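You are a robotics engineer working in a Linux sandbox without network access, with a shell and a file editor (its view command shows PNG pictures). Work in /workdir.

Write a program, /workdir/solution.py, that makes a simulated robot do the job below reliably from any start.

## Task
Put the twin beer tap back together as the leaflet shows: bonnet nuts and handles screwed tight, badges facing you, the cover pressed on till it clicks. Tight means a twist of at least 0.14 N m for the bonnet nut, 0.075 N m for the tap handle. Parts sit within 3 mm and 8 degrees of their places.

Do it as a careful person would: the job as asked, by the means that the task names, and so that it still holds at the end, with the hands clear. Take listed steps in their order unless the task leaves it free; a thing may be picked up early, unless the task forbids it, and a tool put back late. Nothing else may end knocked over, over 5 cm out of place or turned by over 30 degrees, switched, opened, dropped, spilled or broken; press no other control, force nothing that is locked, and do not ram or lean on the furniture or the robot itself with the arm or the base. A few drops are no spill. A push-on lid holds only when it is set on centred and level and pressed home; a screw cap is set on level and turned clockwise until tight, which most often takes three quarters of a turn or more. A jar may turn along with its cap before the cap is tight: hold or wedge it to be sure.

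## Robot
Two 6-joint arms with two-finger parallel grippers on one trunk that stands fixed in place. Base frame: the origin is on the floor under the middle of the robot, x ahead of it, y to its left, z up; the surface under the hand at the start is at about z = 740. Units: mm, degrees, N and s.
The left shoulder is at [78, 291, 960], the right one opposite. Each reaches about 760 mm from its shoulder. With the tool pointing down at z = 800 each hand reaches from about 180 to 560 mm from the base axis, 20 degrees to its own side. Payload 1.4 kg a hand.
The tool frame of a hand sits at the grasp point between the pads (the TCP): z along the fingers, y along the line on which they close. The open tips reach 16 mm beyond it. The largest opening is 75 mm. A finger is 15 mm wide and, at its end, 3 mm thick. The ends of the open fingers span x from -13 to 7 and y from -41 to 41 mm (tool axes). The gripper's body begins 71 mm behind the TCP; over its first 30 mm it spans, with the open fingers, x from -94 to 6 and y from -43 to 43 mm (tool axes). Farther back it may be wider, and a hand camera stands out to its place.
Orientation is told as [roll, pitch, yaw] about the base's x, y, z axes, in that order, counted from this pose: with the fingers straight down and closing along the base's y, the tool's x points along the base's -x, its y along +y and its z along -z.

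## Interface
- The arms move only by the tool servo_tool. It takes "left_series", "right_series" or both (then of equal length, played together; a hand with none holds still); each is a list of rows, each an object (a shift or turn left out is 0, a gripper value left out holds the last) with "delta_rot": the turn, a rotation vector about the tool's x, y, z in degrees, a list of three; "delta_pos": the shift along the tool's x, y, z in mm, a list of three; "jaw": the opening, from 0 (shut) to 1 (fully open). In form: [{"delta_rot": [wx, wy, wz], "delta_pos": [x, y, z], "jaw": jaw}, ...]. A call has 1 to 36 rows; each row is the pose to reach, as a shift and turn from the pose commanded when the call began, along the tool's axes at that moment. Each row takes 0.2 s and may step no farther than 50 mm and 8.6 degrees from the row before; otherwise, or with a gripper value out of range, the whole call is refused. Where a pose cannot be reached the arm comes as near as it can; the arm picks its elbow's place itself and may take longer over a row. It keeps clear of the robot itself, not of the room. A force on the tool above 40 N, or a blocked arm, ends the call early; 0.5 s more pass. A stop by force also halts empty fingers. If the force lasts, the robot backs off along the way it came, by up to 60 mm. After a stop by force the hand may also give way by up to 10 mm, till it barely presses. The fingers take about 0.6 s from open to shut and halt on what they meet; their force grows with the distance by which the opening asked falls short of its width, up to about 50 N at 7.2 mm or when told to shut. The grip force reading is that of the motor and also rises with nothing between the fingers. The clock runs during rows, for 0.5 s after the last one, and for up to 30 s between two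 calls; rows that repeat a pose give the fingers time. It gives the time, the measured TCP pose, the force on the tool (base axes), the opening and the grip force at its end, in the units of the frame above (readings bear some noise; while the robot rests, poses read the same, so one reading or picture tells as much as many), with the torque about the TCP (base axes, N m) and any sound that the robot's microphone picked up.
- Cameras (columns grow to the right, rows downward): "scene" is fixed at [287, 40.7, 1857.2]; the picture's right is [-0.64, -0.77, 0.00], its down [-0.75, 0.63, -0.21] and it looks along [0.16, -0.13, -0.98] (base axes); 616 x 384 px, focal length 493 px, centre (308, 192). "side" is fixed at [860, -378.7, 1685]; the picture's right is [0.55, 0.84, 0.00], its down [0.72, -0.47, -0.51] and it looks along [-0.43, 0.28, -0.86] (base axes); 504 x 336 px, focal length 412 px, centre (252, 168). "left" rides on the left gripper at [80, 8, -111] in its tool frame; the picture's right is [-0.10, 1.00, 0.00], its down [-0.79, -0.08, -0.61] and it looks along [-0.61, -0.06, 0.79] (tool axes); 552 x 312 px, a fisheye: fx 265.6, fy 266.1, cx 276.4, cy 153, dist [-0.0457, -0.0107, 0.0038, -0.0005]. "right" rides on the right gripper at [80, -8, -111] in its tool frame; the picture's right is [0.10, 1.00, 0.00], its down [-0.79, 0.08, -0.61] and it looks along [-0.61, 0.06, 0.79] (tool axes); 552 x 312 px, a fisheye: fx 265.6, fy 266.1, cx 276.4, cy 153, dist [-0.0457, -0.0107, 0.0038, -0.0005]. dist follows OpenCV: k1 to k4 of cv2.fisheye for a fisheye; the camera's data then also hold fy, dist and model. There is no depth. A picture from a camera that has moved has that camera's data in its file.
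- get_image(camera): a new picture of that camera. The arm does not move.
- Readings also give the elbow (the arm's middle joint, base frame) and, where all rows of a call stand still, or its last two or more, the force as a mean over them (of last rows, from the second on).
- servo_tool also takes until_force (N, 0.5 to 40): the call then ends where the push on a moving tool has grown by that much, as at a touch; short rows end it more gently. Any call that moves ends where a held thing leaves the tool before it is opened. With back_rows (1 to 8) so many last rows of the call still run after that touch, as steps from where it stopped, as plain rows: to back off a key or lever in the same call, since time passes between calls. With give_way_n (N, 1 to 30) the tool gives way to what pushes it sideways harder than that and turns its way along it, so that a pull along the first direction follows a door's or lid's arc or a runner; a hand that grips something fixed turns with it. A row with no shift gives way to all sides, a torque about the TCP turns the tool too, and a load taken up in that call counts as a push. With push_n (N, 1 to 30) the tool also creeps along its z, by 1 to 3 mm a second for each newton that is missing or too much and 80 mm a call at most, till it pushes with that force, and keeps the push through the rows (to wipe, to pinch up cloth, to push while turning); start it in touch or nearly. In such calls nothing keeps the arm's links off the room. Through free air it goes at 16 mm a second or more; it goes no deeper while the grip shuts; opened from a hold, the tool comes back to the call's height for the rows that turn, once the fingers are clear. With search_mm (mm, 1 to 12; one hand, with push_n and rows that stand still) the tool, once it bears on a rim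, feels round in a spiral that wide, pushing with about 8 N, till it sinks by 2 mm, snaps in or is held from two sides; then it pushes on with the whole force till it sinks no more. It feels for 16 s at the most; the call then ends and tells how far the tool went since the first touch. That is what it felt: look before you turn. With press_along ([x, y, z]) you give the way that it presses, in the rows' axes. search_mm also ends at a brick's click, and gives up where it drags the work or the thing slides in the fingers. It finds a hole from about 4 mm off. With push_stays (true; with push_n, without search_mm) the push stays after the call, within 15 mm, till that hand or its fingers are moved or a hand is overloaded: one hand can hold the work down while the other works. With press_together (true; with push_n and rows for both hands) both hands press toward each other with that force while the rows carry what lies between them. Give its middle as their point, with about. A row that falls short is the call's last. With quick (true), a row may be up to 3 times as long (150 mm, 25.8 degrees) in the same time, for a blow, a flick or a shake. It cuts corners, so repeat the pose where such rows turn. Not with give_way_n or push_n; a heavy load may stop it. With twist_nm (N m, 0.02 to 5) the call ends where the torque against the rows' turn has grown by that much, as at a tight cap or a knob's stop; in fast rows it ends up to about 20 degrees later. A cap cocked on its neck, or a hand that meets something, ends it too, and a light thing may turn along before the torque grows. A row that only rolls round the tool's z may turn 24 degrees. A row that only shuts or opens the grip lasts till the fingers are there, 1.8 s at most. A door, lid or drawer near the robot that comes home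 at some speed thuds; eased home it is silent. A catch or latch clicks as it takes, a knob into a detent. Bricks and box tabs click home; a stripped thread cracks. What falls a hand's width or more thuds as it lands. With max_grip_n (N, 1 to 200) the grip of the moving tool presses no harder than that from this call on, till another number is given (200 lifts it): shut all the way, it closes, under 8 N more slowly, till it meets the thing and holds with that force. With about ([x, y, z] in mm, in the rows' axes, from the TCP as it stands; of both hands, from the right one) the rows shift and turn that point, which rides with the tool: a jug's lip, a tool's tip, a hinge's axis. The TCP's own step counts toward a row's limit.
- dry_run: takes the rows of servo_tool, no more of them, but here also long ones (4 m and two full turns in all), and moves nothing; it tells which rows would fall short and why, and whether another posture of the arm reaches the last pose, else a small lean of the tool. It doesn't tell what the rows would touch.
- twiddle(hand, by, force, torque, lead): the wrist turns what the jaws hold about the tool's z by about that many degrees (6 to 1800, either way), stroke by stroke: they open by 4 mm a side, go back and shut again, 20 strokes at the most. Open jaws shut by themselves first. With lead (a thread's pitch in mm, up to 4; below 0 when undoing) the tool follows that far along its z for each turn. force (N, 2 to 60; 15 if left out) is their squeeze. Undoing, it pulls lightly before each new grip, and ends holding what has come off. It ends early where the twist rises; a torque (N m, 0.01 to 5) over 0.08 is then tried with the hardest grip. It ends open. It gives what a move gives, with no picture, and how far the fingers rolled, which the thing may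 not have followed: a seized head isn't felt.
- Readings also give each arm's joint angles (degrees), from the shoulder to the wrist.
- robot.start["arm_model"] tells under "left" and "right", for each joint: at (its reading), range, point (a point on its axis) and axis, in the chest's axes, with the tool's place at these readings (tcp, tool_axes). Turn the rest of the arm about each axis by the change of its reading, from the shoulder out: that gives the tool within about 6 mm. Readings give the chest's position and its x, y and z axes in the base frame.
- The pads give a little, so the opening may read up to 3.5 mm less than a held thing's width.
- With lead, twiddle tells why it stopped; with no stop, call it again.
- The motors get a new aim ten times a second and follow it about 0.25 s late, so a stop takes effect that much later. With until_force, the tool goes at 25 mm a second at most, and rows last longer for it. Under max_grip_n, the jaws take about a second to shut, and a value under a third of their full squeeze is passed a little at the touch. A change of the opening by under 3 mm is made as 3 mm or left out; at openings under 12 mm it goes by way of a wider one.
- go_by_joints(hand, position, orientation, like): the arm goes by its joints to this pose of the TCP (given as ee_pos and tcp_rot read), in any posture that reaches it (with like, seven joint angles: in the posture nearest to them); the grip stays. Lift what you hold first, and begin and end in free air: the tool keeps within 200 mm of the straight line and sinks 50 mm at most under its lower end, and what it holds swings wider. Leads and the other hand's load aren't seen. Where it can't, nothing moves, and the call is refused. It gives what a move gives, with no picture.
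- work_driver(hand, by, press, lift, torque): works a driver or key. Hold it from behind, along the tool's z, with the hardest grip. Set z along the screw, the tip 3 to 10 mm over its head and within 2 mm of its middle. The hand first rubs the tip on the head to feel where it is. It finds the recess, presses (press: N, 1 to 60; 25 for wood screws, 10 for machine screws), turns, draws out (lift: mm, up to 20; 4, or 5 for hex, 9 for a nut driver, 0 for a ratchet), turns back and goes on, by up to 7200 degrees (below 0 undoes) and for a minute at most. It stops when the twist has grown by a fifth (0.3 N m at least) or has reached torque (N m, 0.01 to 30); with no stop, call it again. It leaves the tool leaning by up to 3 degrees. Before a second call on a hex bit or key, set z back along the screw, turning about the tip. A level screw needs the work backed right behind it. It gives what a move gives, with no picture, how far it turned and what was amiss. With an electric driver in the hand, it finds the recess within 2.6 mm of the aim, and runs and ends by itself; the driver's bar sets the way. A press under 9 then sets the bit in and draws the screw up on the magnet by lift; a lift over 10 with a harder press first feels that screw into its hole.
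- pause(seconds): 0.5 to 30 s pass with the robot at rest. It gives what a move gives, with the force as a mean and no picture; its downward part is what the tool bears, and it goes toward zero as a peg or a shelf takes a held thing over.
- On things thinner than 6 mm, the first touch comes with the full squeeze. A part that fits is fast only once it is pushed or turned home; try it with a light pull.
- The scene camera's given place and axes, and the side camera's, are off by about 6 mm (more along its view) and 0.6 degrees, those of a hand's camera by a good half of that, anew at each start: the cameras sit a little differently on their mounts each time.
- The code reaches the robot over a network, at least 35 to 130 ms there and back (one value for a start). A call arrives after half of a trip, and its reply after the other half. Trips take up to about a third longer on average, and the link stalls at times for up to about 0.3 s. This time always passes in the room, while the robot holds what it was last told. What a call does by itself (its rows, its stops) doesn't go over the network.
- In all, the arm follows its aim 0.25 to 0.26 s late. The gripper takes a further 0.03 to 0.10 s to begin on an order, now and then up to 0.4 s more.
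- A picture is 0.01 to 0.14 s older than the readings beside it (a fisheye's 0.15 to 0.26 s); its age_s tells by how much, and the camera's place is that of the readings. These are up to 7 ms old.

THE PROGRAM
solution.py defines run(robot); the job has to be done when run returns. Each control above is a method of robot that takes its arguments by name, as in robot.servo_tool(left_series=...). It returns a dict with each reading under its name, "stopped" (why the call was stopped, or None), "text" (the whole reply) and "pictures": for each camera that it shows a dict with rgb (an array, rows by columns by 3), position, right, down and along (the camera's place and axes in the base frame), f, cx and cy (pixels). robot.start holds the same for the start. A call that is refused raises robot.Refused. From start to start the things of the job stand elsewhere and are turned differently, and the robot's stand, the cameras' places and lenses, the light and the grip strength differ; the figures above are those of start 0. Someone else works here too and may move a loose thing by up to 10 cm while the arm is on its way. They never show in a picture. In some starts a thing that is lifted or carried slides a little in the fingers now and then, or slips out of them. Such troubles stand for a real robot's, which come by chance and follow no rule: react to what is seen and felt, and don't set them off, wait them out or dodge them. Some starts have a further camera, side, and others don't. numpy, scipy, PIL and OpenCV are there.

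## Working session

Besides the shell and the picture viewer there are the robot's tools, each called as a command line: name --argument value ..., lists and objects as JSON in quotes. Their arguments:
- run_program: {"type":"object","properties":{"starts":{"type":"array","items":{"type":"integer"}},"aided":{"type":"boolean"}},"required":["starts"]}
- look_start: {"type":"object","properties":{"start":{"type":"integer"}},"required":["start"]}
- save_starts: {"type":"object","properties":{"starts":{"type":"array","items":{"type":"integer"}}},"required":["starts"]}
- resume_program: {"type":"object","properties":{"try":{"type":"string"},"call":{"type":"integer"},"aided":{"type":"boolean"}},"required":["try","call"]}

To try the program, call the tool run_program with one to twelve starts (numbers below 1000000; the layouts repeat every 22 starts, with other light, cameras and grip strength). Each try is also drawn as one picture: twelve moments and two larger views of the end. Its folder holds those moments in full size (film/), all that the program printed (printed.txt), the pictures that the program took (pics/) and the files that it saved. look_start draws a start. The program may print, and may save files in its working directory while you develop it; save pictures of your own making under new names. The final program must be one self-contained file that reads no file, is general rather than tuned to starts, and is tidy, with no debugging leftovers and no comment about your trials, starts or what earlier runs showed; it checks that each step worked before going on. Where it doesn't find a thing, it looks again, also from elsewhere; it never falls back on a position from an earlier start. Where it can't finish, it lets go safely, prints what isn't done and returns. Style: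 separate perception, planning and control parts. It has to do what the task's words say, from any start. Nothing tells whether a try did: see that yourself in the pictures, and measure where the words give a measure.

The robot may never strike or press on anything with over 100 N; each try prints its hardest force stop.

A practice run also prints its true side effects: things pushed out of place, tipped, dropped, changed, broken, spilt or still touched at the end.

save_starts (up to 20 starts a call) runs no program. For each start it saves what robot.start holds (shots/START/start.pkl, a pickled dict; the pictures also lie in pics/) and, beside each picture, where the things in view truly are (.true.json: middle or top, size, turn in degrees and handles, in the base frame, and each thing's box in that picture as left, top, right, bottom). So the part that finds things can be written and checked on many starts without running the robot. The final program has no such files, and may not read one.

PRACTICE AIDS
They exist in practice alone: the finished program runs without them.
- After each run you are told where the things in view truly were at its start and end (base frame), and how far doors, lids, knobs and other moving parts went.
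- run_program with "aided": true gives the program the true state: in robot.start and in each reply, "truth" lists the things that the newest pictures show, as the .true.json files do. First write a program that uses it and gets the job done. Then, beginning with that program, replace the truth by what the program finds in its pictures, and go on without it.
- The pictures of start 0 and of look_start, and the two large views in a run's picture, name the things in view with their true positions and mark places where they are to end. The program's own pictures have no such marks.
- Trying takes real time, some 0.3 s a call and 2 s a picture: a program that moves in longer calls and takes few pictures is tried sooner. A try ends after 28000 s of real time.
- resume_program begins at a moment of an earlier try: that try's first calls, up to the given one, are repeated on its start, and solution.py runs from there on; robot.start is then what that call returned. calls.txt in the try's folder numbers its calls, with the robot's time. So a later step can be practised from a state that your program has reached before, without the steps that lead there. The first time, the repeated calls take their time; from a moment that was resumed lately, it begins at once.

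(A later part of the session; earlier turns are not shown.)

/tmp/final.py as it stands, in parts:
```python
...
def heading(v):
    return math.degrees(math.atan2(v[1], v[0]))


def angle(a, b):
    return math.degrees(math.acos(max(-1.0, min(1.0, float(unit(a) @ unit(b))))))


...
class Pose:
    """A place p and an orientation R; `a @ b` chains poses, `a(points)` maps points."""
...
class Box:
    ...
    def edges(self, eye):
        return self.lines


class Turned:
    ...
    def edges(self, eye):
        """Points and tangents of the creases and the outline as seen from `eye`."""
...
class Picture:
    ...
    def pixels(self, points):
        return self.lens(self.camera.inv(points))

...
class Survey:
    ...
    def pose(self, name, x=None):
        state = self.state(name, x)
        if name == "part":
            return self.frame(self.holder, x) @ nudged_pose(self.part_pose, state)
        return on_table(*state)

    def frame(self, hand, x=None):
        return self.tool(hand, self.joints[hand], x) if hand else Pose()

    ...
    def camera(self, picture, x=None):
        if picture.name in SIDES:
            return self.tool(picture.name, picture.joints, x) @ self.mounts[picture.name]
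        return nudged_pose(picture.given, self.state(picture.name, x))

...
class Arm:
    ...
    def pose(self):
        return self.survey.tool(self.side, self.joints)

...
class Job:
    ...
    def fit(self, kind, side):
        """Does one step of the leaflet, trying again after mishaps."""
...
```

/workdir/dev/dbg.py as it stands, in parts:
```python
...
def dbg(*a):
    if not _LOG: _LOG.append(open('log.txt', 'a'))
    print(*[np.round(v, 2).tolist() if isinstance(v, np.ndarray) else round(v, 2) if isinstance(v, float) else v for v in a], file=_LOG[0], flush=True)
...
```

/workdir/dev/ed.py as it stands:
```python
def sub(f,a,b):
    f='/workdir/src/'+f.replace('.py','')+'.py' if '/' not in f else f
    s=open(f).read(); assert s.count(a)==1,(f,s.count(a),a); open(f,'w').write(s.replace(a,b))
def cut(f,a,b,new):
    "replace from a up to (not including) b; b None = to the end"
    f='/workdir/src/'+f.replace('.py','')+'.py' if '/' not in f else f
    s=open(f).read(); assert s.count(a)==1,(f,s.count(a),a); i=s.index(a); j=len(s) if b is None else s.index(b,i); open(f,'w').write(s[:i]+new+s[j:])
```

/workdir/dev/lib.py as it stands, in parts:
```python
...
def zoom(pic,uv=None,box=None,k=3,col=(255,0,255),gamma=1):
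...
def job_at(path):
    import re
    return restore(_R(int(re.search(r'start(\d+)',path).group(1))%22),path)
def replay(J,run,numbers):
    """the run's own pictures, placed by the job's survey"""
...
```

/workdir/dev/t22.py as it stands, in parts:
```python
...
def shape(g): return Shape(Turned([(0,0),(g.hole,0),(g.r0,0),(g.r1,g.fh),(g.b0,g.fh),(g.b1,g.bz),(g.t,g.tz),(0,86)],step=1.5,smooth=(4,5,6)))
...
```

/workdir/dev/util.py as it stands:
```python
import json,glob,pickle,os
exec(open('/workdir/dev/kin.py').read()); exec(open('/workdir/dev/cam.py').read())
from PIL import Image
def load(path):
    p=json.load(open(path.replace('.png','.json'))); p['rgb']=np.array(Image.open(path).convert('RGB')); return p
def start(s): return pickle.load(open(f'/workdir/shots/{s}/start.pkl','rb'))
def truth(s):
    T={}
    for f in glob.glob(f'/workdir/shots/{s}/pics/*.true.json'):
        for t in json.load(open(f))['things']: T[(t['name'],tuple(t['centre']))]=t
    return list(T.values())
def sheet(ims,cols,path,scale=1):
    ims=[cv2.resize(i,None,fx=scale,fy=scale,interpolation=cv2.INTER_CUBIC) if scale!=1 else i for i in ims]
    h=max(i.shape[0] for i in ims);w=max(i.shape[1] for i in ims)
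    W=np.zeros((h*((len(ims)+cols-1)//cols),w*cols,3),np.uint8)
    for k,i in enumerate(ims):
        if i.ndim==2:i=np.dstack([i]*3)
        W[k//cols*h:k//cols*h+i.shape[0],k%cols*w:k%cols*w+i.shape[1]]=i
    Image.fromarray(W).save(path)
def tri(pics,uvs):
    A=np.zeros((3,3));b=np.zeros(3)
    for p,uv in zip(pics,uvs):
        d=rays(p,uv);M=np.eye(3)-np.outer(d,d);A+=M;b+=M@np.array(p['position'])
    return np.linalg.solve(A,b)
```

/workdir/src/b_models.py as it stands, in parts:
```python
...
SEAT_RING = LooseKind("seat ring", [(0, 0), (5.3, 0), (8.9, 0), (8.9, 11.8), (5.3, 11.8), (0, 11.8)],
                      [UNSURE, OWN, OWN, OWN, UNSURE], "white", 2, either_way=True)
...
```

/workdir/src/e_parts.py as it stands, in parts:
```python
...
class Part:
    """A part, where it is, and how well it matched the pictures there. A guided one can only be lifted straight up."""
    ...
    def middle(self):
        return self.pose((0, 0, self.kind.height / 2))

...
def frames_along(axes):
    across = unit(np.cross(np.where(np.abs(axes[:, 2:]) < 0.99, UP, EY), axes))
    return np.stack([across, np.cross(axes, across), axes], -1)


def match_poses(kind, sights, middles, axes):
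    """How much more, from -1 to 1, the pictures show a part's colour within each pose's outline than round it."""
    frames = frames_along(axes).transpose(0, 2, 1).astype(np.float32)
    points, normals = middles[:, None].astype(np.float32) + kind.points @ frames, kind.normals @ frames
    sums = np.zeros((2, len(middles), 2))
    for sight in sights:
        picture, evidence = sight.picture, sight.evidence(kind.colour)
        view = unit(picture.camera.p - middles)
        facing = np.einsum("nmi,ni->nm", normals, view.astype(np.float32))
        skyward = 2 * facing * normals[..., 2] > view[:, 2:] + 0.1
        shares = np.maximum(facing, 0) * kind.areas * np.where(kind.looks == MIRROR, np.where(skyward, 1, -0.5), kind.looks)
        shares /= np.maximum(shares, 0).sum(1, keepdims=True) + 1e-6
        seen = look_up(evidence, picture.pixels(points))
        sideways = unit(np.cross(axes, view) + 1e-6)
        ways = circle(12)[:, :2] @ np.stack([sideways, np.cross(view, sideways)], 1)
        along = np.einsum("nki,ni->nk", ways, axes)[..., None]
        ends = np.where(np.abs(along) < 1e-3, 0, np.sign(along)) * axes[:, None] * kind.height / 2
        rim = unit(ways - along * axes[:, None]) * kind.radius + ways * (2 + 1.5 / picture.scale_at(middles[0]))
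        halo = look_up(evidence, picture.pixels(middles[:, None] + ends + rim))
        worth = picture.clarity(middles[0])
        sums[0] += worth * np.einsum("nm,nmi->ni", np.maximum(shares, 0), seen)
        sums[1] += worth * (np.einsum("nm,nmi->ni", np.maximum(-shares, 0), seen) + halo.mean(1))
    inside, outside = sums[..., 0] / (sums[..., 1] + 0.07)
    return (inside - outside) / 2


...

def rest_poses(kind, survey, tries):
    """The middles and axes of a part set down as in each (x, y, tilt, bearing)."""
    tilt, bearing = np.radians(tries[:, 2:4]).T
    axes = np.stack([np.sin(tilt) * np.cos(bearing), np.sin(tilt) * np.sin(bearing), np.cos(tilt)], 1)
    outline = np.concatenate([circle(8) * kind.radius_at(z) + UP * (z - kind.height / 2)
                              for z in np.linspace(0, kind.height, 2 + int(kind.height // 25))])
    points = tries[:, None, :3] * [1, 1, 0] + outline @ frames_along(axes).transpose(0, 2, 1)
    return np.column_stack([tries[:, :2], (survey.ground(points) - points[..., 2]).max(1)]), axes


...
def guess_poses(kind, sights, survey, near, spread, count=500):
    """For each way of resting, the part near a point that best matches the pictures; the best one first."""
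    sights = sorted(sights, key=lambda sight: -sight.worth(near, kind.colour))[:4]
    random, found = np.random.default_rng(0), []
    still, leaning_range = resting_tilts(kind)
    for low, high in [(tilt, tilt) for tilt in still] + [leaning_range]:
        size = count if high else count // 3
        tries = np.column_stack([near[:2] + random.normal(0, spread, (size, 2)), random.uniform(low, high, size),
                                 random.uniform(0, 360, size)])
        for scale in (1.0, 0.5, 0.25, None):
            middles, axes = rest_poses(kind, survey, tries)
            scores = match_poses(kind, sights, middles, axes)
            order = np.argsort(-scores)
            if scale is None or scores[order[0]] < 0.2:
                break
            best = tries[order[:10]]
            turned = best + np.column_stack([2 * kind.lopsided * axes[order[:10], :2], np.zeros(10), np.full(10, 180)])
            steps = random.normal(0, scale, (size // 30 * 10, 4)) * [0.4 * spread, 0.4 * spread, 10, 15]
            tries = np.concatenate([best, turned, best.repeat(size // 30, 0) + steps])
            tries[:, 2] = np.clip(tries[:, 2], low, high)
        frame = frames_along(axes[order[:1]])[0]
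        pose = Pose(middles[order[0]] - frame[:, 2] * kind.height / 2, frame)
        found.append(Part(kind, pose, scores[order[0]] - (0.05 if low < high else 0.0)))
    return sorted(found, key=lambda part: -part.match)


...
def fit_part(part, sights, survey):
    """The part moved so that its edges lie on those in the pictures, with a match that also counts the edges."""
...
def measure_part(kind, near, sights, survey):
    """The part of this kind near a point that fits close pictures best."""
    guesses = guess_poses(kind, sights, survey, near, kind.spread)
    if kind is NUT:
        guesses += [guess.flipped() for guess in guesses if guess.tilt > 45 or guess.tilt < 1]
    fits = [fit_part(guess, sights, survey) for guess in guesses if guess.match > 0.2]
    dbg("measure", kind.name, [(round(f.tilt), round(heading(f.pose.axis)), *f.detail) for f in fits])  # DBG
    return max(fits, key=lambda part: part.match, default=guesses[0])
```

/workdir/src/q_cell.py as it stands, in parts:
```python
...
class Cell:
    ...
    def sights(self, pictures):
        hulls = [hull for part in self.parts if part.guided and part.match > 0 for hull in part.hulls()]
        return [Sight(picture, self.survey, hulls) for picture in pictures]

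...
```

```bash
cd /workdir; sed -n '270,277p;322,331p;456,480p' runs/068_start36/log.txt | cut -c1-150; cat dev/show.py | head -20; rm -f v/a.png; dev/py show.py 068_start36 10,11,28,29,30,31,36,37 0 4
```

```text
  send l 9 to [390.0, 266.8, 836.1] err [-0.8, 0.2, 0.3] [0.1, 0.2, 0.4] F [-4.0, 0.8, -0.5] T [0.05, -0.01, -0.01] w 26.3 0.1  
  send l 8 to [387.4, 237.9, 836.1] err [-0.3, 0.3, -0.1] [-0.4, -0.0, -0.4] F [-0.9, 1.2, 0.3] T [0.0, -0.03, -0.02] w 26.3 0.1  
improve left doubt 1.6 ['tap', 'left board', 'right board'] [[142.0, 258.0], [53.0, 124.0], [11.0, 22.0]]
improve left doubt 1.4 ['tap', 'left board', 'right board'] [[12.0, 42.0], [59.0, 110.0], [0.0, 0.0]]
improve left doubt 1.5 ['left board', 'right board'] [[60.0, 110.0], [0.0, 0.0]]
measure seat ring [(90, 93, 0.84, 0.6), (1, 53, 0.9, 0.84), (0, -37, 0.87, 0.79)]
inspect seat ring [424.45, 252.18, 748.65] 0.96 0.84
measure bonnet nut [(90, 100, 0.88, 0.64), (90, 100, 0.88, 0.64), (0, 141, 0.81, 0.4), (92, -78, 0.74, 0.6), (81, -85, 0.83, 0.6), (179, -105, 0.83, 0
  send l 2 to [437.7, 358.5, 766.7] err [0.1, 0.5, 0.8] [-0.2, -0.4, 0.1] F [-0.4, 0.4, 2.2] T [-0.07, 0.0, 0.0] w 48.5 0.1 {'max_grip_n': 200} 
  send l 5 to [434.7, 354.3, 800.2] err [-0.8, 0.4, -1.8] [-0.2, -0.0, 0.1] F [1.9, 0.9, -1.4] T [-0.01, -0.04, -0.04] w 48.5 0.1  
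  send l 9 to [383.5, 273.0, 835.9] err [-1.3, 1.5, 0.1] [0.2, 0.2, 0.0] F [2.9, -0.5, -0.9] T [0.04, 0.03, 0.0] w 48.5 0.1  
  send l 8 to [381.9, 242.4, 836.1] err [-0.1, -0.1, 0.2] [-0.3, -0.0, -0.4] F [1.6, 0.8, 0.1] T [-0.03, -0.01, -0.03] w 48.5 0.1  
improve left doubt 1.6 ['tap', 'left board', 'right board'] [[132.0, 240.0], [52.0, 111.0], [12.0, 24.0]]
improve left doubt 1.4 ['tap', 'left board', 'right board'] [[11.0, 40.0], [78.0, 126.0], [0.0, 0.0]]
improve left doubt 1.5 ['left board', 'right board'] [[80.0, 127.0], [0.0, 0.0]]
measure seat ring [(90, -94, 0.87, 0.57), (0, 158, 0.91, 0.78), (2, 151, 0.9, 0.83)]
inspect seat ring [419.23, 253.95, 755.52] 0.29 0.84
Route seat fit 1.75 ('right', 50, 50) [-110.0, 415.0, 16.0] 0
Route seat fit 2.06 ('right', 50, 50) [-110.0, 415.0, 15.0] 0
improve left doubt 3.9 ['part'] [[67.0, 79.0]]
improve left doubt 1.9 ['part'] [[64.0, 79.0]]
  send l 9 to [241.1, 293.6, 1010.7] err [0.3, 0.7, 1.0] [0.3, 0.0, 0.2] F [-3.2, -0.9, -3.5] T [0.04, -0.01, 0.06] w 32.2 0.0  
  send r 19 to [416.7, 245.8, 815.3] err [-0.8, -1.8, 1.2] [-0.2, 0.4, -0.3] F [-4.9, -5.8, 0.6] T [-0.04, 0.01, -0.05] w 31.4 0.1  
  send r 2 to [416.6, 246.1, 810.7] err [-1.5, -2.2, -2.1] [-0.2, 0.5, -0.2] F [2.4, 5.0, -0.7] T [-0.03, 0.03, -0.04] w 31.4 0.1  
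  send r 2 to [417.5, 247.2, 813.2] err [-0.9, -1.4, -1.2] [0.0, 0.3, -0.2] F [-2.1, -3.2, -0.5] T [0.02, 0.01, -0.06] w 31.4 0.1  
improve right doubt 4.6 ['tap', 'left board', 'right board', 'part'] [[0.0, 0.0], [29.0, 46.0], [0.0, 0.0], [23.0, 84.0]]
improve right doubt 4.3 ['tap', 'left board', 'right board'] [[0.0, 0.0], [30.0, 48.0], [0.0, 0.0]]
T 36 seat r - fit 0.28 off [-35.2, 483.6, -83.9] tilt 1 F [-2, -3, 0] true -93.2 t0 e-t [-7, 6, 9]
TROUBLE seat ring right the seat ring is no longer where it was
  send r 4 to [414.8, 250.8, 836.1] err [0.7, -0.2, -1.8] [0.1, 0.3, -0.2] F [1.5, 2.7, -2.2] T [0.05, 0.01, -0.07] w 31.4 0.1  
  send r 19 to [241.6, -288.6, 1008.2] err [1.2, -0.1, 0.3] [0.2, 0.1, 0.4] F [2.9, 0.6, 1.3] T [0.04, 0.0, 0.04] w 31.4 0.1  
  send l 7 to [365.9, 294.0, 893.1] err [-0.4, 1.4, 1.0] [0.3, 0.1, 0.6] F [0.3, 0.1, 1.6] T [0.01, 0.0, 0.03] w 32.2 0.0  
  send l 10 to [356.1, 235.9, 891.9] err [0.1, -0.0, -0.3] [-0.1, 0.1, -0.4] F [2.8, -0.1, -0.7] T [-0.04, 0.01, -0.04] w 32.2 0.0  
  send l 6 to [240.6, 293.5, 1009.6] err [-0.2, 1.2, -0.0] [0.3, 0.0, 0.3] F [0.4, -0.7, -1.0] T [0.07, -0.02, 0.01] w 32.2 0.0  
improve left doubt 1.5 ['tap', 'left board', 'right board'] [[69.0, 127.0], [42.0, 87.0], [14.0, 25.0]]
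improve left doubt 1.3 ['tap', 'left board', 'right board'] [[143.0, 227.0], [44.0, 134.0], [0.0, 0.0]]
improve left doubt 1.3 ['tap', 'right board'] [[145.0, 229.0], [0.0, 0.0]]
improve scene doubt 0.1 ['tap', 'left board', 'right board'] [[293.0, 419.0], [44.0, 87.0], [61.0, 86.0]]
stock [('ball', 462, 127, 788, 1.0), ('badg', 454, 52, 783, 1.0), ('ball', 486, -425, 788, 1.0), ('badg', 486, -350, 783, 1.0), ('bonn', 314, -263, 75
  send l 9 to [393.7, 271.5, 831.0] err [-0.2, 1.1, 1.2] [0.1, 0.2, 0.6] F [0.3, -0.5, 0.7] T [0.01, 0.03, 0.03] w 32.2 0.0  
  send l 8 to [390.8, 241.4, 829.9] err [-0.2, 0.4, 0.0] [-0.4, 0.0, -0.3] F [-3.9, 1.2, -0.7] T [-0.03, -0.01, -0.08] w 32.2 0.1  
improve left doubt 1.5 ['tap', 'left board', 'right board'] [[155.0, 273.0], [61.0, 129.0], [11.0, 22.0]]
improve left doubt 1.4 ['tap', 'left board', 'right board'] [[10.0, 35.0], [66.0, 113.0], [0.0, 0.0]]
from lib import *
# show.py [run prefix|-] [first] [last] [cols]
a=sys.argv[1:]+['-','1','999','4'][len(sys.argv)-1:]
f=(glob.glob('/workdir/runs/'+a[0]) or sorted(glob.glob('/workdir/runs/'+('' if a[0]=='-' else a[0])+'*')))[-1]
ims=[np.array(Image.open(n)) for n in sorted(glob.glob(f+'/s_*.png')) if (int(n[-7:-4]) in map(int,a[1].split(',')) if ',' in a[1] else int(a[1])<=int(n[-7:-4])<=int(a[2]))][-12:]
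sheet(ims,min(int(a[3]),len(ims)),'/workdir/v/a.png')
```

View /workdir/v/a.png

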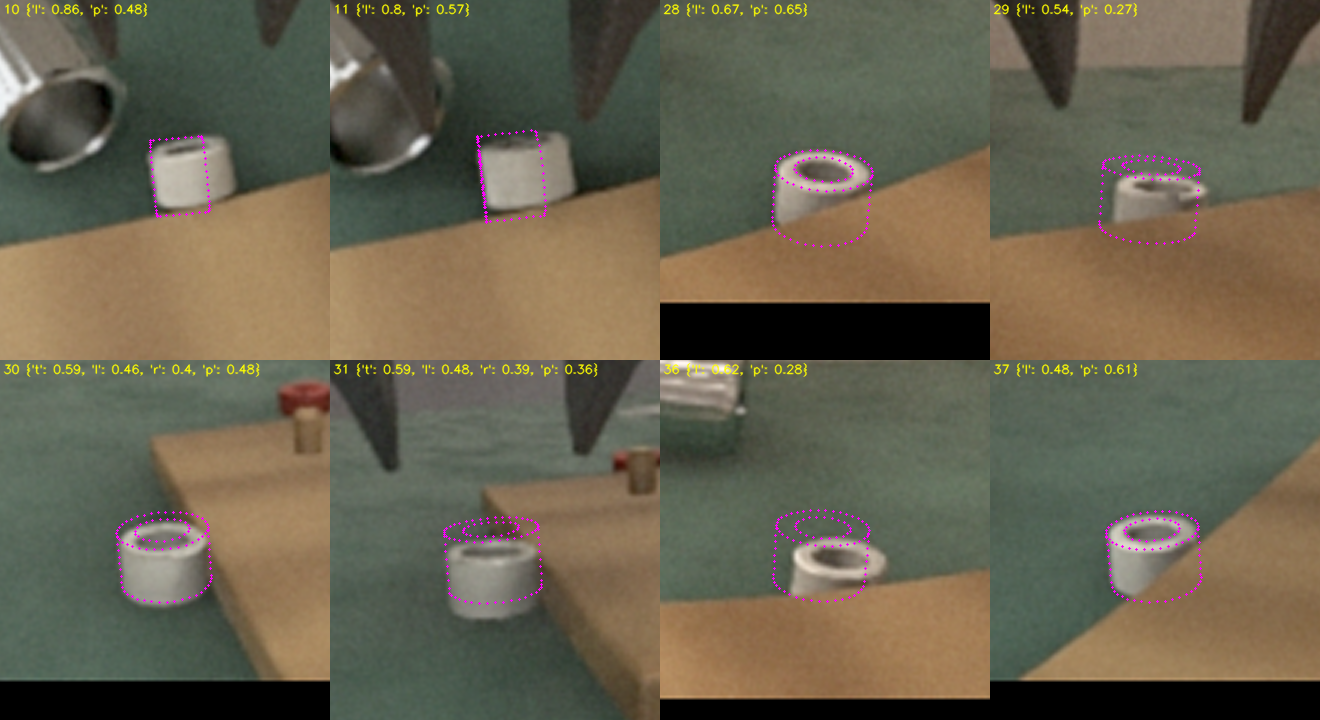

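```bash
cd /workdir; cat > /tmp/e.py <<'E'
from ed import *
sub('e_parts','''def rest_poses(kind, survey, tries):
    """The middles and axes of a part set down as in each (x, y, tilt, bearing)."""''','''def rest_poses(kind, survey, tries, leaning):
    """The middles and axes of a part set down as in each (x, y, tilt, bearing). Only a leaning one can rest on its rim."""''')
sub('e_parts','''    points = tries[:, None, :3] * [1, 1, 0] + outline @ frames_along(axes).transpose(0, 2, 1)
''','''    footing = 1.0 if leaning else np.array([0.4, 0.4, 1.0])
    points = tries[:, None, :3] * [1, 1, 0] + outline @ frames_along(axes).transpose(0, 2, 1) * footing
''')
sub('e_parts','rest_poses(kind, survey, tries)\n','rest_poses(kind, survey, tries, low < high)\n')
E
dev/py /tmp/e.py; grep -n "CHECKPOINT" runs/068_start36/log.txt | head -3; sed -n 146,155p runs/068_start36/log.txt | cut -c1-150; ls runs/068_start36/pics/*.png | sed 's/.*\///; s/.png//' | sort -n | awk -F_ '$1>80 && $1<230' | tr '\n' ' '; grep -n "def ground" -A12 src/d_survey.py
```

```text
74:CHECKPOINT 13 call 46 real 87 cpu 18 rss 450
145:CHECKPOINT 12 call 85 real 148 cpu 24 rss 450
267:CHECKPOINT 11 call 145 real 243 cpu 42 rss 450
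STEP seat ring left
  send r 11 to [239.5, -291.3, 1007.3] err [0.8, -0.6, -0.2] [0.1, -0.2, 0.0] F [3.7, 0.7, 0.9] T [0.0, 0.01, -0.03] w 0.0 38.2  
  send l 9 to [393.9, 274.4, 831.2] err [-0.8, 0.6, 1.2] [0.3, 0.1, 0.8] F [-1.2, 0.2, 1.1] T [0.04, 0.04, 0.03] w 75.1 0.0  
  send l 8 to [391.6, 244.4, 831.4] err [-0.7, 0.2, 1.2] [-0.2, 0.1, -0.2] F [-3.4, 1.4, 1.0] T [-0.02, -0.01, -0.01] w 75.1 0.0  
improve left doubt 1.7 ['tap', 'left board', 'right board'] [[96.0, 183.0], [68.0, 108.0], [12.0, 22.0]]
improve left doubt 1.5 ['tap', 'left board', 'right board'] [[21.0, 32.0], [66.0, 110.0], [0.0, 0.0]]
measure seat ring [(90, 163, 0.84, 0.51), (66, -53, 0.79, 0.6), (0, 125, 0.78, 0.48)]
inspect seat ring [427.42, 255.99, 749.95] 90.48 0.67
measure bonnet nut [(90, 100, 0.84, 0.67), (91, 100, 0.83, 0.67), (1, -100, 0.78, 0.41), (92, -78, 0.7, 0.61), (93, -78, 0.71, 0.61), (179, 144, 0.79,
measure cover [(33, 10, 0.67, 0.59), (1, 115, 0.42, 0.4)]
081_right 084_right 088_right 090_right 104_left 107_left 111_left 113_left 126_left 128_left 130_scene 131_side 133_right 135_right 139_right 141_right 147_right 150_right 152_right 154_right 158_right 160_right 164_right 166_right 170_right 173_left 175_left 178_left 180_left 184_left 186_left 191_left 193_left 196_left 201_left 203_left 208_right 210_right 214_left 216_left 219_scene 220_side 222_left 224_left 227_left 229_left 179:    def ground(self, points):
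180-        """The height of the table, a board or the tap's plate under these points."""
181-        heights = np.full(points.shape[:-1], TABLE)
182-        for name in self.known:
183-            corners, local = self.shapes[name].hulls[0], self.pose(name).inv(points)
184-            over = ((local > corners[0]) & (local < corners[-1]))[..., :2].all(-1)
185-            heights[over] = TABLE + corners[-1, 2]
186-        return heights
187-
188-    def find_walls(self, pictures):
189-        """Takes whatever lies beyond the mat's left and right edges for walls."""
190-        tap, reaches = self.pose("tap"), np.arange(300.0, 1100, 10)
191-        for s in (1, -1):
```

```bash
cd /workdir; cat > /tmp/c.py <<'E'
from lib import *
ims=[]
for cp,nos,at in ((12,(111,113),(427,256,750)),(11,(173,175),(424,252,748)),(11,(201,203),(420,254,750))):
    J=job_at('068_start36/cp_%d.pkl'%cp);C=J.cell;S=C.survey
    P=replay(J,'068_start36',nos);Ss=C.sights(P)
    G=guess_poses(SEAT_RING,Ss,S,np.array(at,float),7);print([(g.middle.round(),round(g.tilt),round(g.match,2)) for g in G])
    m=measure_part(SEAT_RING,np.array(at,float),Ss,S);print('=>',m.middle,m.tilt,m.match,angle(P[0].camera.p-m.middle,P[1].camera.p-m.middle))
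    for p in P:
        uv=p.pixels(m.middle);pts=m.pose(m.kind.shape.edges(m.pose,p.camera.p)[0])
        ims.append(zoom(p,p.pixels(pts)[::2],(int(uv[0])-25,int(uv[1])-25,int(uv[0])+25,int(uv[1])+25),4))
cv2.imwrite('/workdir/v/a.png',np.hstack(ims)[...,::-1])
E
rm -f v/a.png; dev/py /tmp/c.py | grep -v improve | cut -c1-220
```

```text
[(array([427., 255., 750.]), 42, np.float64(0.92)), (array([428., 257., 749.]), 90, np.float64(0.86)), (array([429., 260., 746.]), 0, np.float64(0.8))]
measure seat ring [(40, 83, 0.96, 0.76), (93, 167, 0.71, 0.61), (0, 174, 0.51, 0.43)]
=> [427.37 255.29 751.45] 39.506136403874144 0.8321649017221384 5.623668685423645
[(array([423., 249., 750.]), 90, np.float64(0.8)), (array([421., 246., 754.]), 56, np.float64(0.71)), (array([427., 249., 746.]), 0, np.float64(0.65))]
measure seat ring [(91, -7, 0.28, 0.58), (66, -90, 0.81, 0.53), (0, 55, 0.94, 0.85)]
=> [426.65 246.18 745.81] 0.05556977451691231 0.8964650754491776 29.168481353786337
[(array([424., 249., 749.]), 90, np.float64(0.82)), (array([421., 248., 754.]), 52, np.float64(0.69)), (array([427., 249., 746.]), 0, np.float64(0.66))]
measure seat ring [(91, 66, 0.84, 0.59), (28, 104, 0.74, 0.59), (0, 149, 0.93, 0.85)]
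=> [425.46 246.16 745.83] 0.4888097172384992 0.8897580449637347 29.28043680506472
```

View /workdir/v/a.png

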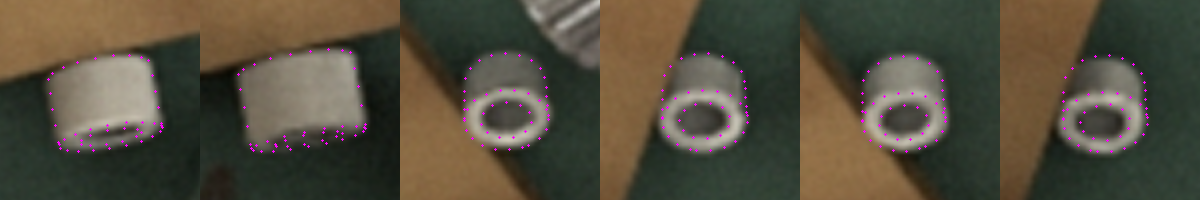

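```bash
cd /workdir; sed -i 's/for cp,nos,at in .*/for cp,nos,at in ((12,(104,107),(427,256,750)),(12,(104,107),(431,252,750)),(12,(104,107),(423,259,750))):/' /tmp/c.py; rm -f v/a.png; dev/py /tmp/c.py | grep -v improve | cut -c1-220
```

```text
[(array([428., 255., 749.]), 90, np.float64(0.87)), (array([427., 255., 752.]), 44, np.float64(0.87)), (array([431., 256., 746.]), 0, np.float64(0.79))]
measure seat ring [(90, -172, 0.83, 0.54), (65, -52, 0.79, 0.58), (0, 125, 0.78, 0.49)]
=> [427.55 255.26 748.93] 89.67723377530187 0.6833214535125542 29.844129817169215
[(array([428., 255., 749.]), 90, np.float64(0.87)), (array([426., 255., 752.]), 43, np.float64(0.87)), (array([431., 256., 746.]), 0, np.float64(0.79))]
measure seat ring [(90, -172, 0.83, 0.54), (51, -74, 0.87, 0.61), (0, 126, 0.78, 0.48)]
=> [427.54 255.27 748.93] 89.61728861173191 0.6827374999968733 29.845620788663823
[(array([429., 256., 749.]), 90, np.float64(0.87)), (array([427., 255., 752.]), 56, np.float64(0.87)), (array([431., 256., 746.]), 0, np.float64(0.79))]
measure seat ring [(90, -17, 0.84, 0.5), (66, -54, 0.79, 0.59), (0, 125, 0.78, 0.48)]
=> [427.98 255.88 748.89] 89.74342054286817 0.6707186669781087 29.811465507775225
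```

View /workdir/v/a.png

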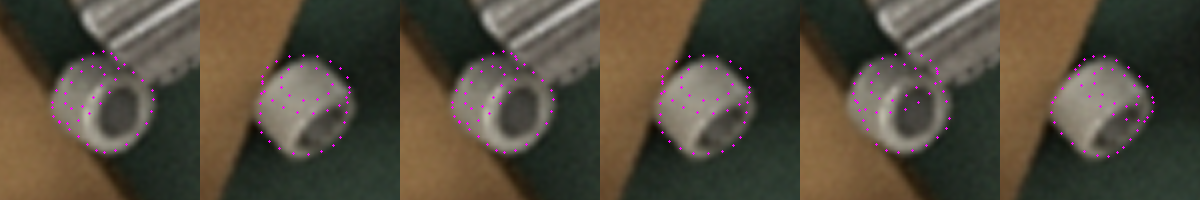

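```bash
cd /workdir; cat > /tmp/e.py <<'E'
from ed import *
sub('e_parts','''        frame = frames_along(axes[order[:1]])[0]
        pose = Pose(middles[order[0]] - frame[:, 2] * kind.height / 2, frame)
        found.append(Part(kind, pose, scores[order[0]] - (0.05 if low < high else 0.0)))
''','''        found.append(part_at(kind, middles[order[0]], axes[order[0]], scores[order[0]] - (0.05 if low < high else 0.0)))
''')
sub('e_parts','''def match_poses(''','''def part_at(kind, middle, axis, match=0.0):
    return Part(kind, Pose(middle - axis * kind.height / 2, frames_along(axis[None])[0]), match)


def match_poses(''')
sub('e_parts','''    dbg("measure", kind.name, [(round(f.tilt), round(heading(f.pose.axis)), *f.detail) for f in fits])  # DBG
''','''    if kind.either_way and 0.55 < max([fit.match for fit in fits], default=0) < 0.78:
        # The outline of a ring tells little of how it lies, so its edges are tried from many sides.
        for tilt, turn in ((25, 360), (50, 360), (90, 180)):
            tries = np.array([(*guesses[0].middle[:2], tilt, bearing) for bearing in range(0, turn, 45)])
            fits += [fit_part(part_at(kind, middle, axis), sights, survey)
                     for middle, axis in zip(*rest_poses(kind, survey, tries, tilt < 90))]
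    dbg("measure", kind.name, [(round(f.tilt), round(heading(f.pose.axis)), *f.detail) for f in sorted(fits, key=lambda f: -f.match)[:4]])  # DBG
''')
E
dev/py /tmp/e.py; rm -f v/a.png; time dev/py /tmp/c.py | grep -v improve | cut -c1-220;  grep -n "force\|stopped on" runs/068_start38/log.txt | cut -c1-220 | head; grep -n "TROUBLE" runs/068_start38/log.txt
```

```text
[(array([428., 255., 749.]), 90, np.float64(0.87)), (array([427., 255., 752.]), 44, np.float64(0.87)), (array([431., 256., 746.]), 0, np.float64(0.79))]
measure seat ring [(39, 86, 0.88, 0.76), (38, 85, 0.86, 0.76), (37, 84, 0.85, 0.75), (38, 83, 0.85, 0.75)]
=> [427.01 255.57 750.68] 39.40745619320209 0.7873124312963199 30.071848082248447
[(array([428., 255., 749.]), 90, np.float64(0.87)), (array([426., 255., 752.]), 43, np.float64(0.87)), (array([431., 256., 746.]), 0, np.float64(0.79))]
measure seat ring [(39, 86, 0.88, 0.76), (38, 85, 0.87, 0.76), (37, 84, 0.85, 0.76), (38, 83, 0.85, 0.75)]
=> [427.03 255.57 750.67] 39.42206691832087 0.7874174833629671 30.068851721348466
[(array([429., 256., 749.]), 90, np.float64(0.87)), (array([427., 255., 752.]), 56, np.float64(0.87)), (array([431., 256., 746.]), 0, np.float64(0.79))]
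measure seat ring [(39, 86, 0.88, 0.76), (38, 85, 0.86, 0.76), (37, 84, 0.85, 0.75), (38, 83, 0.85, 0.75)]
=> [427.06 255.58 750.65] 39.41977056884882 0.7875666900753624 30.063762702053353
643:TROUBLE bonnet nut left the left hand was stopped on its way
1257:  send r 29 to [432.5, -125.7, 970.9] err [-17.8, 15.1, -29.7] [50.4, -48.9, -38.6] F [-22.4, -8.6, 6.5] T [-0.21, 0.08, -0.55] w 34.6 0.1  stops so far: 1, the hardest at 47 N / stopped in row 5 (right hand): the f
1258:TROUBLE handle right the right hand was stopped on its way
643:TROUBLE bonnet nut left the left hand was stopped on its way
1258:TROUBLE handle right the right hand was stopped on its way
real	0m5.678s
user	0m5.356s
sys	0m0.248s
```

```bash
cd /workdir; sed -n '1236,1262p' runs/068_start38/log.txt | cut -c1-330; sed -n '638,645p' runs/068_start38/log.txt | cut -c1-330
```

```text
slide? 1 114.26 197.43 126.64 201.56 [-0.05, -0.16, 0.27, 0.19, -0.76, -1.39]
improve right doubt 0.6 ['tap', 'left board', 'right board'] [[425.0, 653.0], [11.0, 18.0], [0.0, 0.0]]
T 134 handle H fit 0.58 off [-0.1, 0.6, 15.0] tilt 0 F [0, -1, 3] true 13.0 t1 e-t [-2, -5, 1]
  send r 18 to [444.2, -139.3, 899.9] err [-0.5, -1.3, -2.5] [-0.7, 0.4, 0.3] F [1.4, 0.9, -1.7] T [-0.04, 0.04, 0.0] w 16.6 55.8  
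improve right doubt 1.0 ['part'] [[111.0, 192.0]]
improve right doubt 5.5 ['part'] [[118.0, 194.0]]
slide? 1 110.91 191.59 118.48 194.15 [1.04, -0.05, -2.03, -0.04, 1.7, -0.49]
improve right doubt 5.2 ['tap', 'left board', 'right board'] [[463.0, 715.0], [19.0, 33.0], [0.0, 0.0]]
T 135 handle H fit 0.58 off [-0.6, 0.0, 5.5] tilt 0 F [1, 1, -2] true 4.0 t1 e-t [-1, -6, 2]
TRY lower handle 4.2 1 [0.0, 0.0, 0.0]
  send r 24 to [445.0, -138.9, 899.1] err [0.4, -0.9, 0.3] [-0.4, -0.1, -0.0] F [-1.2, -1.3, -0.1] T [0.02, -0.09, -0.02] w 16.6 55.8  
improve right doubt 1.0 ['part'] [[113.0, 185.0]]
improve right doubt 5.5 ['part'] [[116.0, 188.0]]
slide? 1 113.13 184.72 116.12 188.27 [0.27, 0.21, -1.19, -0.08, 1.85, 0.41]
improve right doubt 5.2 ['tap', 'left board', 'right board'] [[467.0, 710.0], [16.0, 29.0], [0.0, 0.0]]
T 136 handle H fit 0.61 off [0.9, 0.4, 5.8] tilt 1 F [-1, -1, 0] true 5.0 t0 e-t [-2, -5, 1]
  send r 2 to [445.2, -138.2, 898.6] err [0.4, -0.4, -0.5] [-0.4, -0.2, -0.0] F [-1.0, 0.4, 2.4] T [-0.02, 0.06, -0.02] w 30.6 0.1 {'max_grip_n': 200} 
  send r 6 to [399.5, -154.6, 908.8] err [0.7, -0.5, -0.6] [-0.6, -0.0, 0.3] F [1.5, 0.0, 1.3] T [-0.03, 0.04, 0.08] w 30.6 0.1  
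improve right doubt 2.7 ['tap', 'left board', 'right board', 'part'] [[355.0, 574.0], [19.0, 27.0], [0.0, 0.0], [133.0, 180.0]]
T 137 handle - fit 0.74 off [0.9, 0.7, 5.6] tilt 1 F [2, 0, 1] true 4.0 t0 e-t [0, -5, 2]
from above 1.53 right 120 20.0
  send r 29 to [432.5, -125.7, 970.9] err [-17.8, 15.1, -29.7] [50.4, -48.9, -38.6] F [-22.4, -8.6, 6.5] T [-0.21, 0.08, -0.55] w 34.6 0.1  stops so far: 1, the hardest at 47 N / stopped in row 5 (right hand): the force on the tool passed its limit at 47 N (the readings are from after the stop); the commanded pose is now the mea
TROUBLE handle right the right hand was stopped on its way
  send r 4 to [433.8, -124.5, 993.6] err [1.3, 1.2, -2.2] [-0.3, 0.4, 0.5] F [0.3, 0.4, -2.0] T [-0.06, 0.1, -0.01] w 34.6 0.1  stops so far: 1, the hardest at 47 N
  send r 20 to [420.8, -137.0, 1011.2] err [1.8, 3.9, 3.9] [1.2, -0.7, 0.6] F [-4.5, -2.2, -2.3] T [0.04, -0.03, -0.05] w 34.6 0.1  stops so far: 1, the hardest at 47 N
  send r 8 to [436.4, -160.8, 1010.6] err [2.1, 4.3, 3.1] [0.4, -1.0, 0.4] F [-4.1, -1.5, -1.3] T [-0.02, -0.02, -0.05] w 34.6 0.0  stops so far: 1, the hardest at 47 N
improve right doubt 1.9 ['tap', 'left board', 'right board'] [[486.0, 725.0], [46.0, 81.0], [52.0, 84.0]]
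improve left doubt 5.6 ['part'] [[101.0, 166.0]]
slide? 1 119.33 176.78 100.92 166.01 [3.5, -0.66, 0.84, 3.7, 11.91, 3.76]
improve left doubt 1.4 ['tap', 'left board', 'right board'] [[166.0, 283.0], [33.0, 59.0], [12.0, 23.0]]
T 72 bonnet H fit 0.68 off [-23.4, 49.5, -52.1] tilt 0 F [0, 0, -5] true -53.0 t1 e-t [0, -5, 0]
  send l 8 to [428.2, 55.7, 949.4] err [-23.1, 46.5, 15.7] [0.1, 0.6, 0.4] F [1.1, 0.2, 0.4] T [0.03, -0.02, 0.02] w 0.0 34.6  stopped in row 5 (left hand): the held thing left the tool; the commanded pose is now the measured one
TROUBLE bonnet nut left the left hand was stopped on its way
  send l 2 to [428.2, 55.8, 949.3] err [0.0, 0.1, -0.1] [0.0, 0.0, 0.0] F [0.8, -0.1, -0.3] T [-0.02, 0.01, 0.0] w 11.9 0.1 {'max_grip_n': 200} 
  send l 4 to [427.9, 55.8, 973.4] err [-0.2, -0.1, -0.9] [0.0, -0.0, 0.0] F [0.7, -0.3, -2.3] T [-0.01, -0.05, -0.01] w 11.9 0.0  
```

```bash
cd /workdir; cat src/p_arm.py; sed -n 150,290p src/r_carry.py
```

```text
# ----------------------------------------------------------------------------
# Control: one arm
# ----------------------------------------------------------------------------

class Trouble(Exception):
    """A step did not work out."""


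class NoWay(Trouble):
    """No free path leads there; nothing has moved."""


class Astray(Trouble):
    """The part that was let go over its seat is not on it."""


class Hopeless(Trouble):
    """Another try would not help."""


class Arm:
    """Moves one arm to true poses, by way of the survey's estimate of its errors."""

    STIFFNESS = np.array([320.0, 320.0, 320.0, 18.0, 17.0, 17.0])
    OUT_OF_REACH = "out of reach"
    STRETCHED = 45.0  # With its elbow at less than this angle the arm is slow to come to rest.

    def __init__(self, robot, side, survey):
        self.robot, self.side, self.survey = robot, side, survey
        self.read(robot.start)
        self.aim = self.reading
        self.load, self.lag = np.zeros((0, 4)), np.zeros(6)
        self.mount = survey.mounts[side] = self.reading.inv @ Picture(side, robot.get_image(camera=side)["pictures"][side]).given

    def read(self, reply):
        roll, pitch, yaw = reply[self.side + "_tcp_rot"]
        self.reply = reply
        self.reading = Pose(reply[self.side + "_ee_pos"], rz(yaw) @ ry(pitch) @ rx(roll) @ TOOL_DOWN)
        self.joints = inverse(self.reading, self.side)
        self.width = float(reply[self.side + "_grip_width"])
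        self.force = np.array(reply[self.side + "_ft_force"], float)
        self.torque = np.array(reply[self.side + "_ft_torque"], float)
        self.survey.moved(self.side, self.joints)

    @property
    def pose(self):
        return self.survey.tool(self.side, self.joints)

    def heard(self, sound):
        return any(sound in line for line in self.reply["text"].splitlines() if "heard" in line)

    def body(self, joints=None):
        """Balls round the arm, the hand and its load, now or when the joints read like this."""
        joints = self.joints if joints is None else joints
        hand = placed(np.concatenate([finger_balls(self.width), palm_balls(self.side), self.load]), self.survey.tool(self.side, joints))
        return np.concatenate([hand, link_balls(joints, self.side)[1], upper_arm_balls(joints, self.side)])

    def send(self, aims, opening=None, **options):
        """Runs through poses as the arm reads them; tells why it stopped early, if it did."""
        count = math.ceil(max(norm(aims[0].p - self.aim.p) / 45, norm(turn_of(aims[0].R @ self.aim.R.T)) / 8))
        aims = [self.aim.toward(aims[0], k / count) for k in range(1, count)] + list(aims)
        rows = [{"delta_pos": self.aim.inv(aim.p).tolist(), "delta_rot": turn_of(self.aim.R.T @ aim.R).tolist()}
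                for aim in aims]
        if opening is not None:
            rows[0]["jaw"] = min(1.0, opening / 75.0)
        try:
            self.read(self.robot.servo_tool(**{self.side + "_series": rows}, **options))
        except self.robot.Refused as refusal:
            raise Trouble("a move of the %s hand was refused (%s)" % (self.side, refusal)) from refusal
        stopped = self.reply["stopped"] or (self.OUT_OF_REACH if self.OUT_OF_REACH in self.reply["text"] else None)
        self.aim, self.lag = (self.reading, np.zeros(6)) if stopped else (aims[-1], self.lag)
        trace(self, aims, opening, options)  # DBG
        return stopped

    def plan(self, goal, room, width):
        """The poses, one for each row, of a free way to where the joints read `goal`."""
        hand = np.concatenate([finger_balls(width), palm_balls(self.side), self.load])

        def gap_at(joints):
            balls = np.concatenate([placed(hand, self.survey.tool(self.side, joints)), link_balls(joints, self.side)[1]])
            return min(room.gap(balls), (balls[:, 2] - balls[:, 3]).min() - TABLE - NUT.height + 10)

        corners = find_path(self.joints, goal, gap_at, self.side, 22.0) or find_path(self.joints, goal, gap_at, self.side, 9.0)
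        if corners is None:
            raise NoWay("there is no free way for the %s hand" % self.side)
        return rows_along(corners, self.side)

    def travel(self, goal, room, opening=None):
        """Goes through free air to the pose where the joints read `goal`."""
        for _ in range(3):
            aims = self.plan(goal, room, max(self.width, opening or 0))
            aims += aims[-1:] * (5 if goal[2] < self.STRETCHED else 1)
            stopped = next(filter(None, (self.send(aims[k:k + 36], opening) for k in range(0, len(aims), 36))), None)
            if stopped != self.OUT_OF_REACH:
                break
            self.settle()
        if stopped:
            raise Trouble("the %s hand was stopped on its way" % self.side)
        self.settle()

    def settle(self):
        """Measures the joints' lag in free air. More than is natural means that a stop has shifted the robot's own aim."""
        if norm(self.reading.p - self.aim.p) > 7 or norm(turn_of(self.reading.R @ self.aim.R.T)) > 2.5:
            dbg("RESYNC", self.reading.p - self.aim.p)  # DBG
            self.aim = self.reading
        self.lag = self.measured_lag()

    def reaches(self, pose):
        return joint_room(self.survey.joints_for(self.side, pose)) > 0

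    def joints_for(self, pose):
        joints = self.survey.joints_for(self.side, pose)
        if joint_room(joints) < -1:
            raise Trouble("the %s hand cannot reach that far" % self.side)
        return joints

    def aim_for(self, pose, push=None, point=None):
        """What to command so that the tool has this pose and, as its joints give, pushes so at a point."""
        joints = self.joints_for(pose)
        if push is not None:
            levers = jacobian(joints, self.side, pose.inv(point))[:3] * math.degrees(1e-3)
            joints = joints + np.degrees(levers.T @ push / self.STIFFNESS)
        return forward(joints - self.lag, self.side)

    def glide(self, pose, step=12.0, opening=None, **options):
        """Goes to a pose in a straight line, by `step` millimetres a row."""
        goal = self.aim_for(pose)
        count = max(norm(goal.p - self.aim.p) / step, norm(turn_of(goal.R @ self.aim.R.T)) / 6, 1)
        count = min(math.ceil(count), 35)
        aims = [self.aim.toward(goal, (k + 1) / count) for k in range(count)]
        return self.send(aims + [goal], opening, **options)

    def withdraw(self, start, offset):
        """Glides to this offset from a pose, or as far that way as the arm reaches."""
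        poses = (start.shifted(share * offset) for share in np.linspace(1, 0, 11))
        for pose in itertools.islice(filter(self.reaches, poses), 1):
            self.glide(pose)

    def measured_lag(self):
        return self.joints - inverse(self.aim, self.side)

    def move(self, pose, within=2.0, step=12.0):
        """Glides to a pose through free air and makes up for what the joints lag behind."""
        lag, miss = self.lag, np.zeros(3)
        for _ in range(3):
            stopped, before, miss = self.glide(pose, step), miss, self.pose.p - pose.p
            if stopped or norm(miss) > 6 and miss @ before > 0.7 * before @ before > 25:
                self.lag = lag
                self.glide(self.pose)
                raise Trouble("the %s hand met something" % self.side)
            self.lag = self.lag + (self.measured_lag() - self.lag) * (1.0 if norm(miss) > 5 and miss @ before >= 0 else 0.5)
            if norm(miss) < within:
                break

    def grip(self, opening, force=200):
        self.send([self.aim] * 2, opening, max_grip_n=force)

    def back_off(self):
        """Lets go of whatever the fingers squeeze, and lifts a low hand a little."""
        self.load = np.zeros((0, 4))
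        if self.reply[self.side + "_finger_force"] > 5:
            self.grip(self.width + 12)
        if self.pose.p[2] < TABLE + 235:
            self.withdraw(self.pose, 25 * UP)
            self.settle()

    def picture(self):
        """A picture of the hand's camera, taken at rest, in which the fingers are marked as hiding what lies behind them."""
        for _ in range(4):
            picture = Picture(self.side, self.robot.get_image(camera=self.side)["pictures"][self.side])
            if norm(picture.given.p - self.reading(self.mount.p)) < 2:
                break
            dbg("CREEP", norm(picture.given.p - self.reading(self.mount.p)))  # DBG
            self.read(self.robot.pause(seconds=0.5))
        picture.joints, picture.width = self.joints, self.width
        self.survey.place(picture)
        for hull in finger_hulls(self.width):
            picture.cover(picture.tool(hull), 3)
        picture.cover(picture.tool(grid(np.linspace(-94, 8, 5), np.linspace(-60, 60, 9), -62)), 3)
        return picture
        self.survey.strained(self.arm.side, 2)
        self.look()

    def drag_in(self, edge, tilt, lead, across, sway=3.0, pull=4.0):
        """Sets the part down tilted and a little too far, and drags it back, swaying, till its low edge is caught."""
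        self.hover(edge + 5, lead, tilt, across, within=2.0)
        keys = [(4, self.station(edge - 3, lead, tilt, across), 0.0)]
        for k, share in enumerate(np.minimum(np.arange(1, 9) / 6, 1)):
            keys.append((2, self.station(edge - 3 - share, lead - (lead + pull) * share, tilt, sway * (-1) ** k), 3 * share))
        for k, share in enumerate(np.linspace(1, 0, 7)):
            keys.append((2, self.station(edge - 4, -pull * share, tilt * max(0, 1.2 * share - 0.2), sway * share * (-1) ** k), 3.0))
        self.stroke(keys)

    def work_down(self, height, sway=2.0, rows=24, ahead=0.0, across=0.0):
        """Lowers the part to this height while circling, so that it finds its way past edges."""
        start, keys = self.height, []
        for k in range(1, rows + 1):
            x, y, _ = circle(6)[k % 6] * sway * min(1.0, (rows - k) / 6)
            keys.append((1, self.station(start + (height - start) * min(1.0, 1.5 * k / rows), ahead + x, 0, across + y), 0.0))
        self.stroke(keys)

    def lift_to(self, height):
        self.arm.glide(self.tool_for(self.station(height)), step=3)
        self.survey.strained(self.arm.side, 1)

    def pass_edge(self, edge, ahead, across):
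        """Tries to get the part's foot past an edge at this height; tells whether it did."""
        tilt = ENTRY_TILTS.get(self.kind)
        past = edge - (2.3 if tilt else 4.0)
        dbg("TRY edge", self.kind.name, ahead, across)  # DBG
        if tilt:
            self.drag_in(edge, tilt, 1.5 + ahead, across)
        else:
            self.hover(edge + 3, ahead, 0, across, within=1.0)
            self.work_down(edge - 5.5, 1.5, 18, ahead, across)
        if self.height > past and (self.height < edge - 0.8 or self.kind is LEVER):
            self.work_down(max(edge - 8, -1), 1.5, 18)
        return self.height < past and norm(self.aside) < self.ASTRAY

    @property
    def aside(self):
        """How far the part's foot is off the line on which it should come down."""
        return (self.pose.p - self.station(self.height).p) * [1, 1, 0]

    def lower(self, height, slack):
        """Works the part down till it is within `slack` of this height, making up for the arm's drifting off the line."""
        for deeper, sway in ((1, 2), (4, 3), (7, 3), (7, 4)):
            dbg("TRY lower", self.kind.name, height, deeper, self.drift)  # DBG
            self.work_down(height - deeper, sway)
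            if self.height < height + slack or norm(self.aside) > self.ASTRAY:
                break
            self.drift = np.clip(self.drift + 0.8 * self.aside * (norm(self.aside) > 1.5), -6, 6)

    def insert(self):
        """Sets the part on its seat or on the start of its thread, feeling for the way ever farther from the likely one."""
        kind = self.kind
        edge, self.at_seat = ENTRY_HEIGHTS[kind] - SEAT_HEIGHTS[kind], True
        for ahead, across in self.FEELING:
            if kind is NUT:
                self.hover(edge - kind.height + 7, ahead, 0, across)
                self.lower(edge - kind.height - 4, 3.0)
                entered = self.height < edge - kind.height - 1
            else:
                entered = self.pass_edge(edge, ahead, across)
            if entered:
                if kind is NUT:
                    self.hover(THREAD_LENGTH + 6)
                if kind not in (COVER, SEAT_RING):
                    self.lower({NUT: THREAD_LENGTH - 2, HANDLE: THREAD_LENGTH, FRICTION_RING: 2.0}.get(kind, 0.0), 2.5 + 0.5 * (kind is NUT))
                on_the_rim = kind is NUT and self.height > THREAD_LENGTH + 1.3 and norm(self.aside) > 3
                if self.height < (edge - 9 if kind is FRICTION_RING else TOO_HIGH[kind] + 2) and not on_the_rim:
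                    return
            self.lift_to(edge + 8 - kind.height * (kind is NUT))
        raise Trouble("the %s does not go into its place" % kind.name)

    def set_down(self):
        """Lowers the part on to the table."""
        self.hover(6.0, within=2.5)
        self.arm.glide(self.tool_for(self.station(0.5)), step=3)

    def give_up(self, side):
        """Takes a part that is still held away from its place, and leaves it where it can be taken again."""
        if self.holding and norm(self.aside) < 30:
            self.arm.withdraw(self.arm.pose, UP * max(0.0, self.place.rise - self.height))
        if self.holding:
            self.at_seat = False
            if self.kind in LOOSE_KINDS:
                self.lay_down()
            else:
                self.put_back(side)
            self.release()

    def put_back(self, side):
        """Sets a lever or a badge back into the rack on the board of this side."""
        rack, depth = self.cell.racked[self.kind, side], RACK_DEPTHS[self.kind]
        self.aim_at(side + " board", self.pick)
        self.target = min((racked(self.kind, side) @ turn for turn in symmetries_of(self.kind, False, 180)),
                          key=lambda pose: norm(pose.R - self.target.R))
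        self.bring()
        for ahead, across in self.FEELING:
            if self.pass_edge(depth, ahead, across):
                self.lower(0.0, 2.5)
                break
            self.lift_to(depth + 8)
        self.cell.parts.append(rack)

    def lay_down(self):
        """Takes the part to a free spot on the table, or back, in the attitude in which it was found."""
        arm, held, room = self.arm, self.survey.held, self.cell.room(self.arm)
        reach, options = Reach(self.survey, arm.side, room), [(6.0, self.pick.tool.shifted(2 * UP))]
        for spot, turn in itertools.product(free_spots(self.survey, room, self.kind, arm.side), range(0, 360, 20)):
            R = rz(turn) @ self.pick.tool.R
            lowest = (held(np.concatenate(self.kind.shape.hulls)) @ R.T)[:, 2].min()
            tool = Pose(spot + UP * max(2 - lowest, FINGER_TIP + 3), R)
            options.append((reach.along(tool, [45 * UP], arm.width + 12) + reach.posture(tool), tool))
        for cost, tool in sorted(options, key=first)[:8]:
            if cost < np.inf:
                with suppress(Trouble):
                    arm.travel(arm.joints_for(tool.shifted(45 * UP)), room)
                    arm.glide(tool, step=6)
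                    break
            if not self.holding:
                break

    def release(self):
        """Opens the fingers and draws the hand away."""
        arm, tool = self.arm, self.arm.pose
        self.survey.hand_over(None)
        arm.grip(self.place.opening)
        arm.load = np.zeros((0, 4))
        upright_handle = self.kind is HANDLE and self.pose.axis[2] > 0.7
        arm.withdraw(tool, -50 * tool.axis if upright_handle else self.place.access)
        self.survey.strained(arm.side, 1)
        self.survey.loosen("part", [1, 1, 1.5, 3, 3, 3])
```

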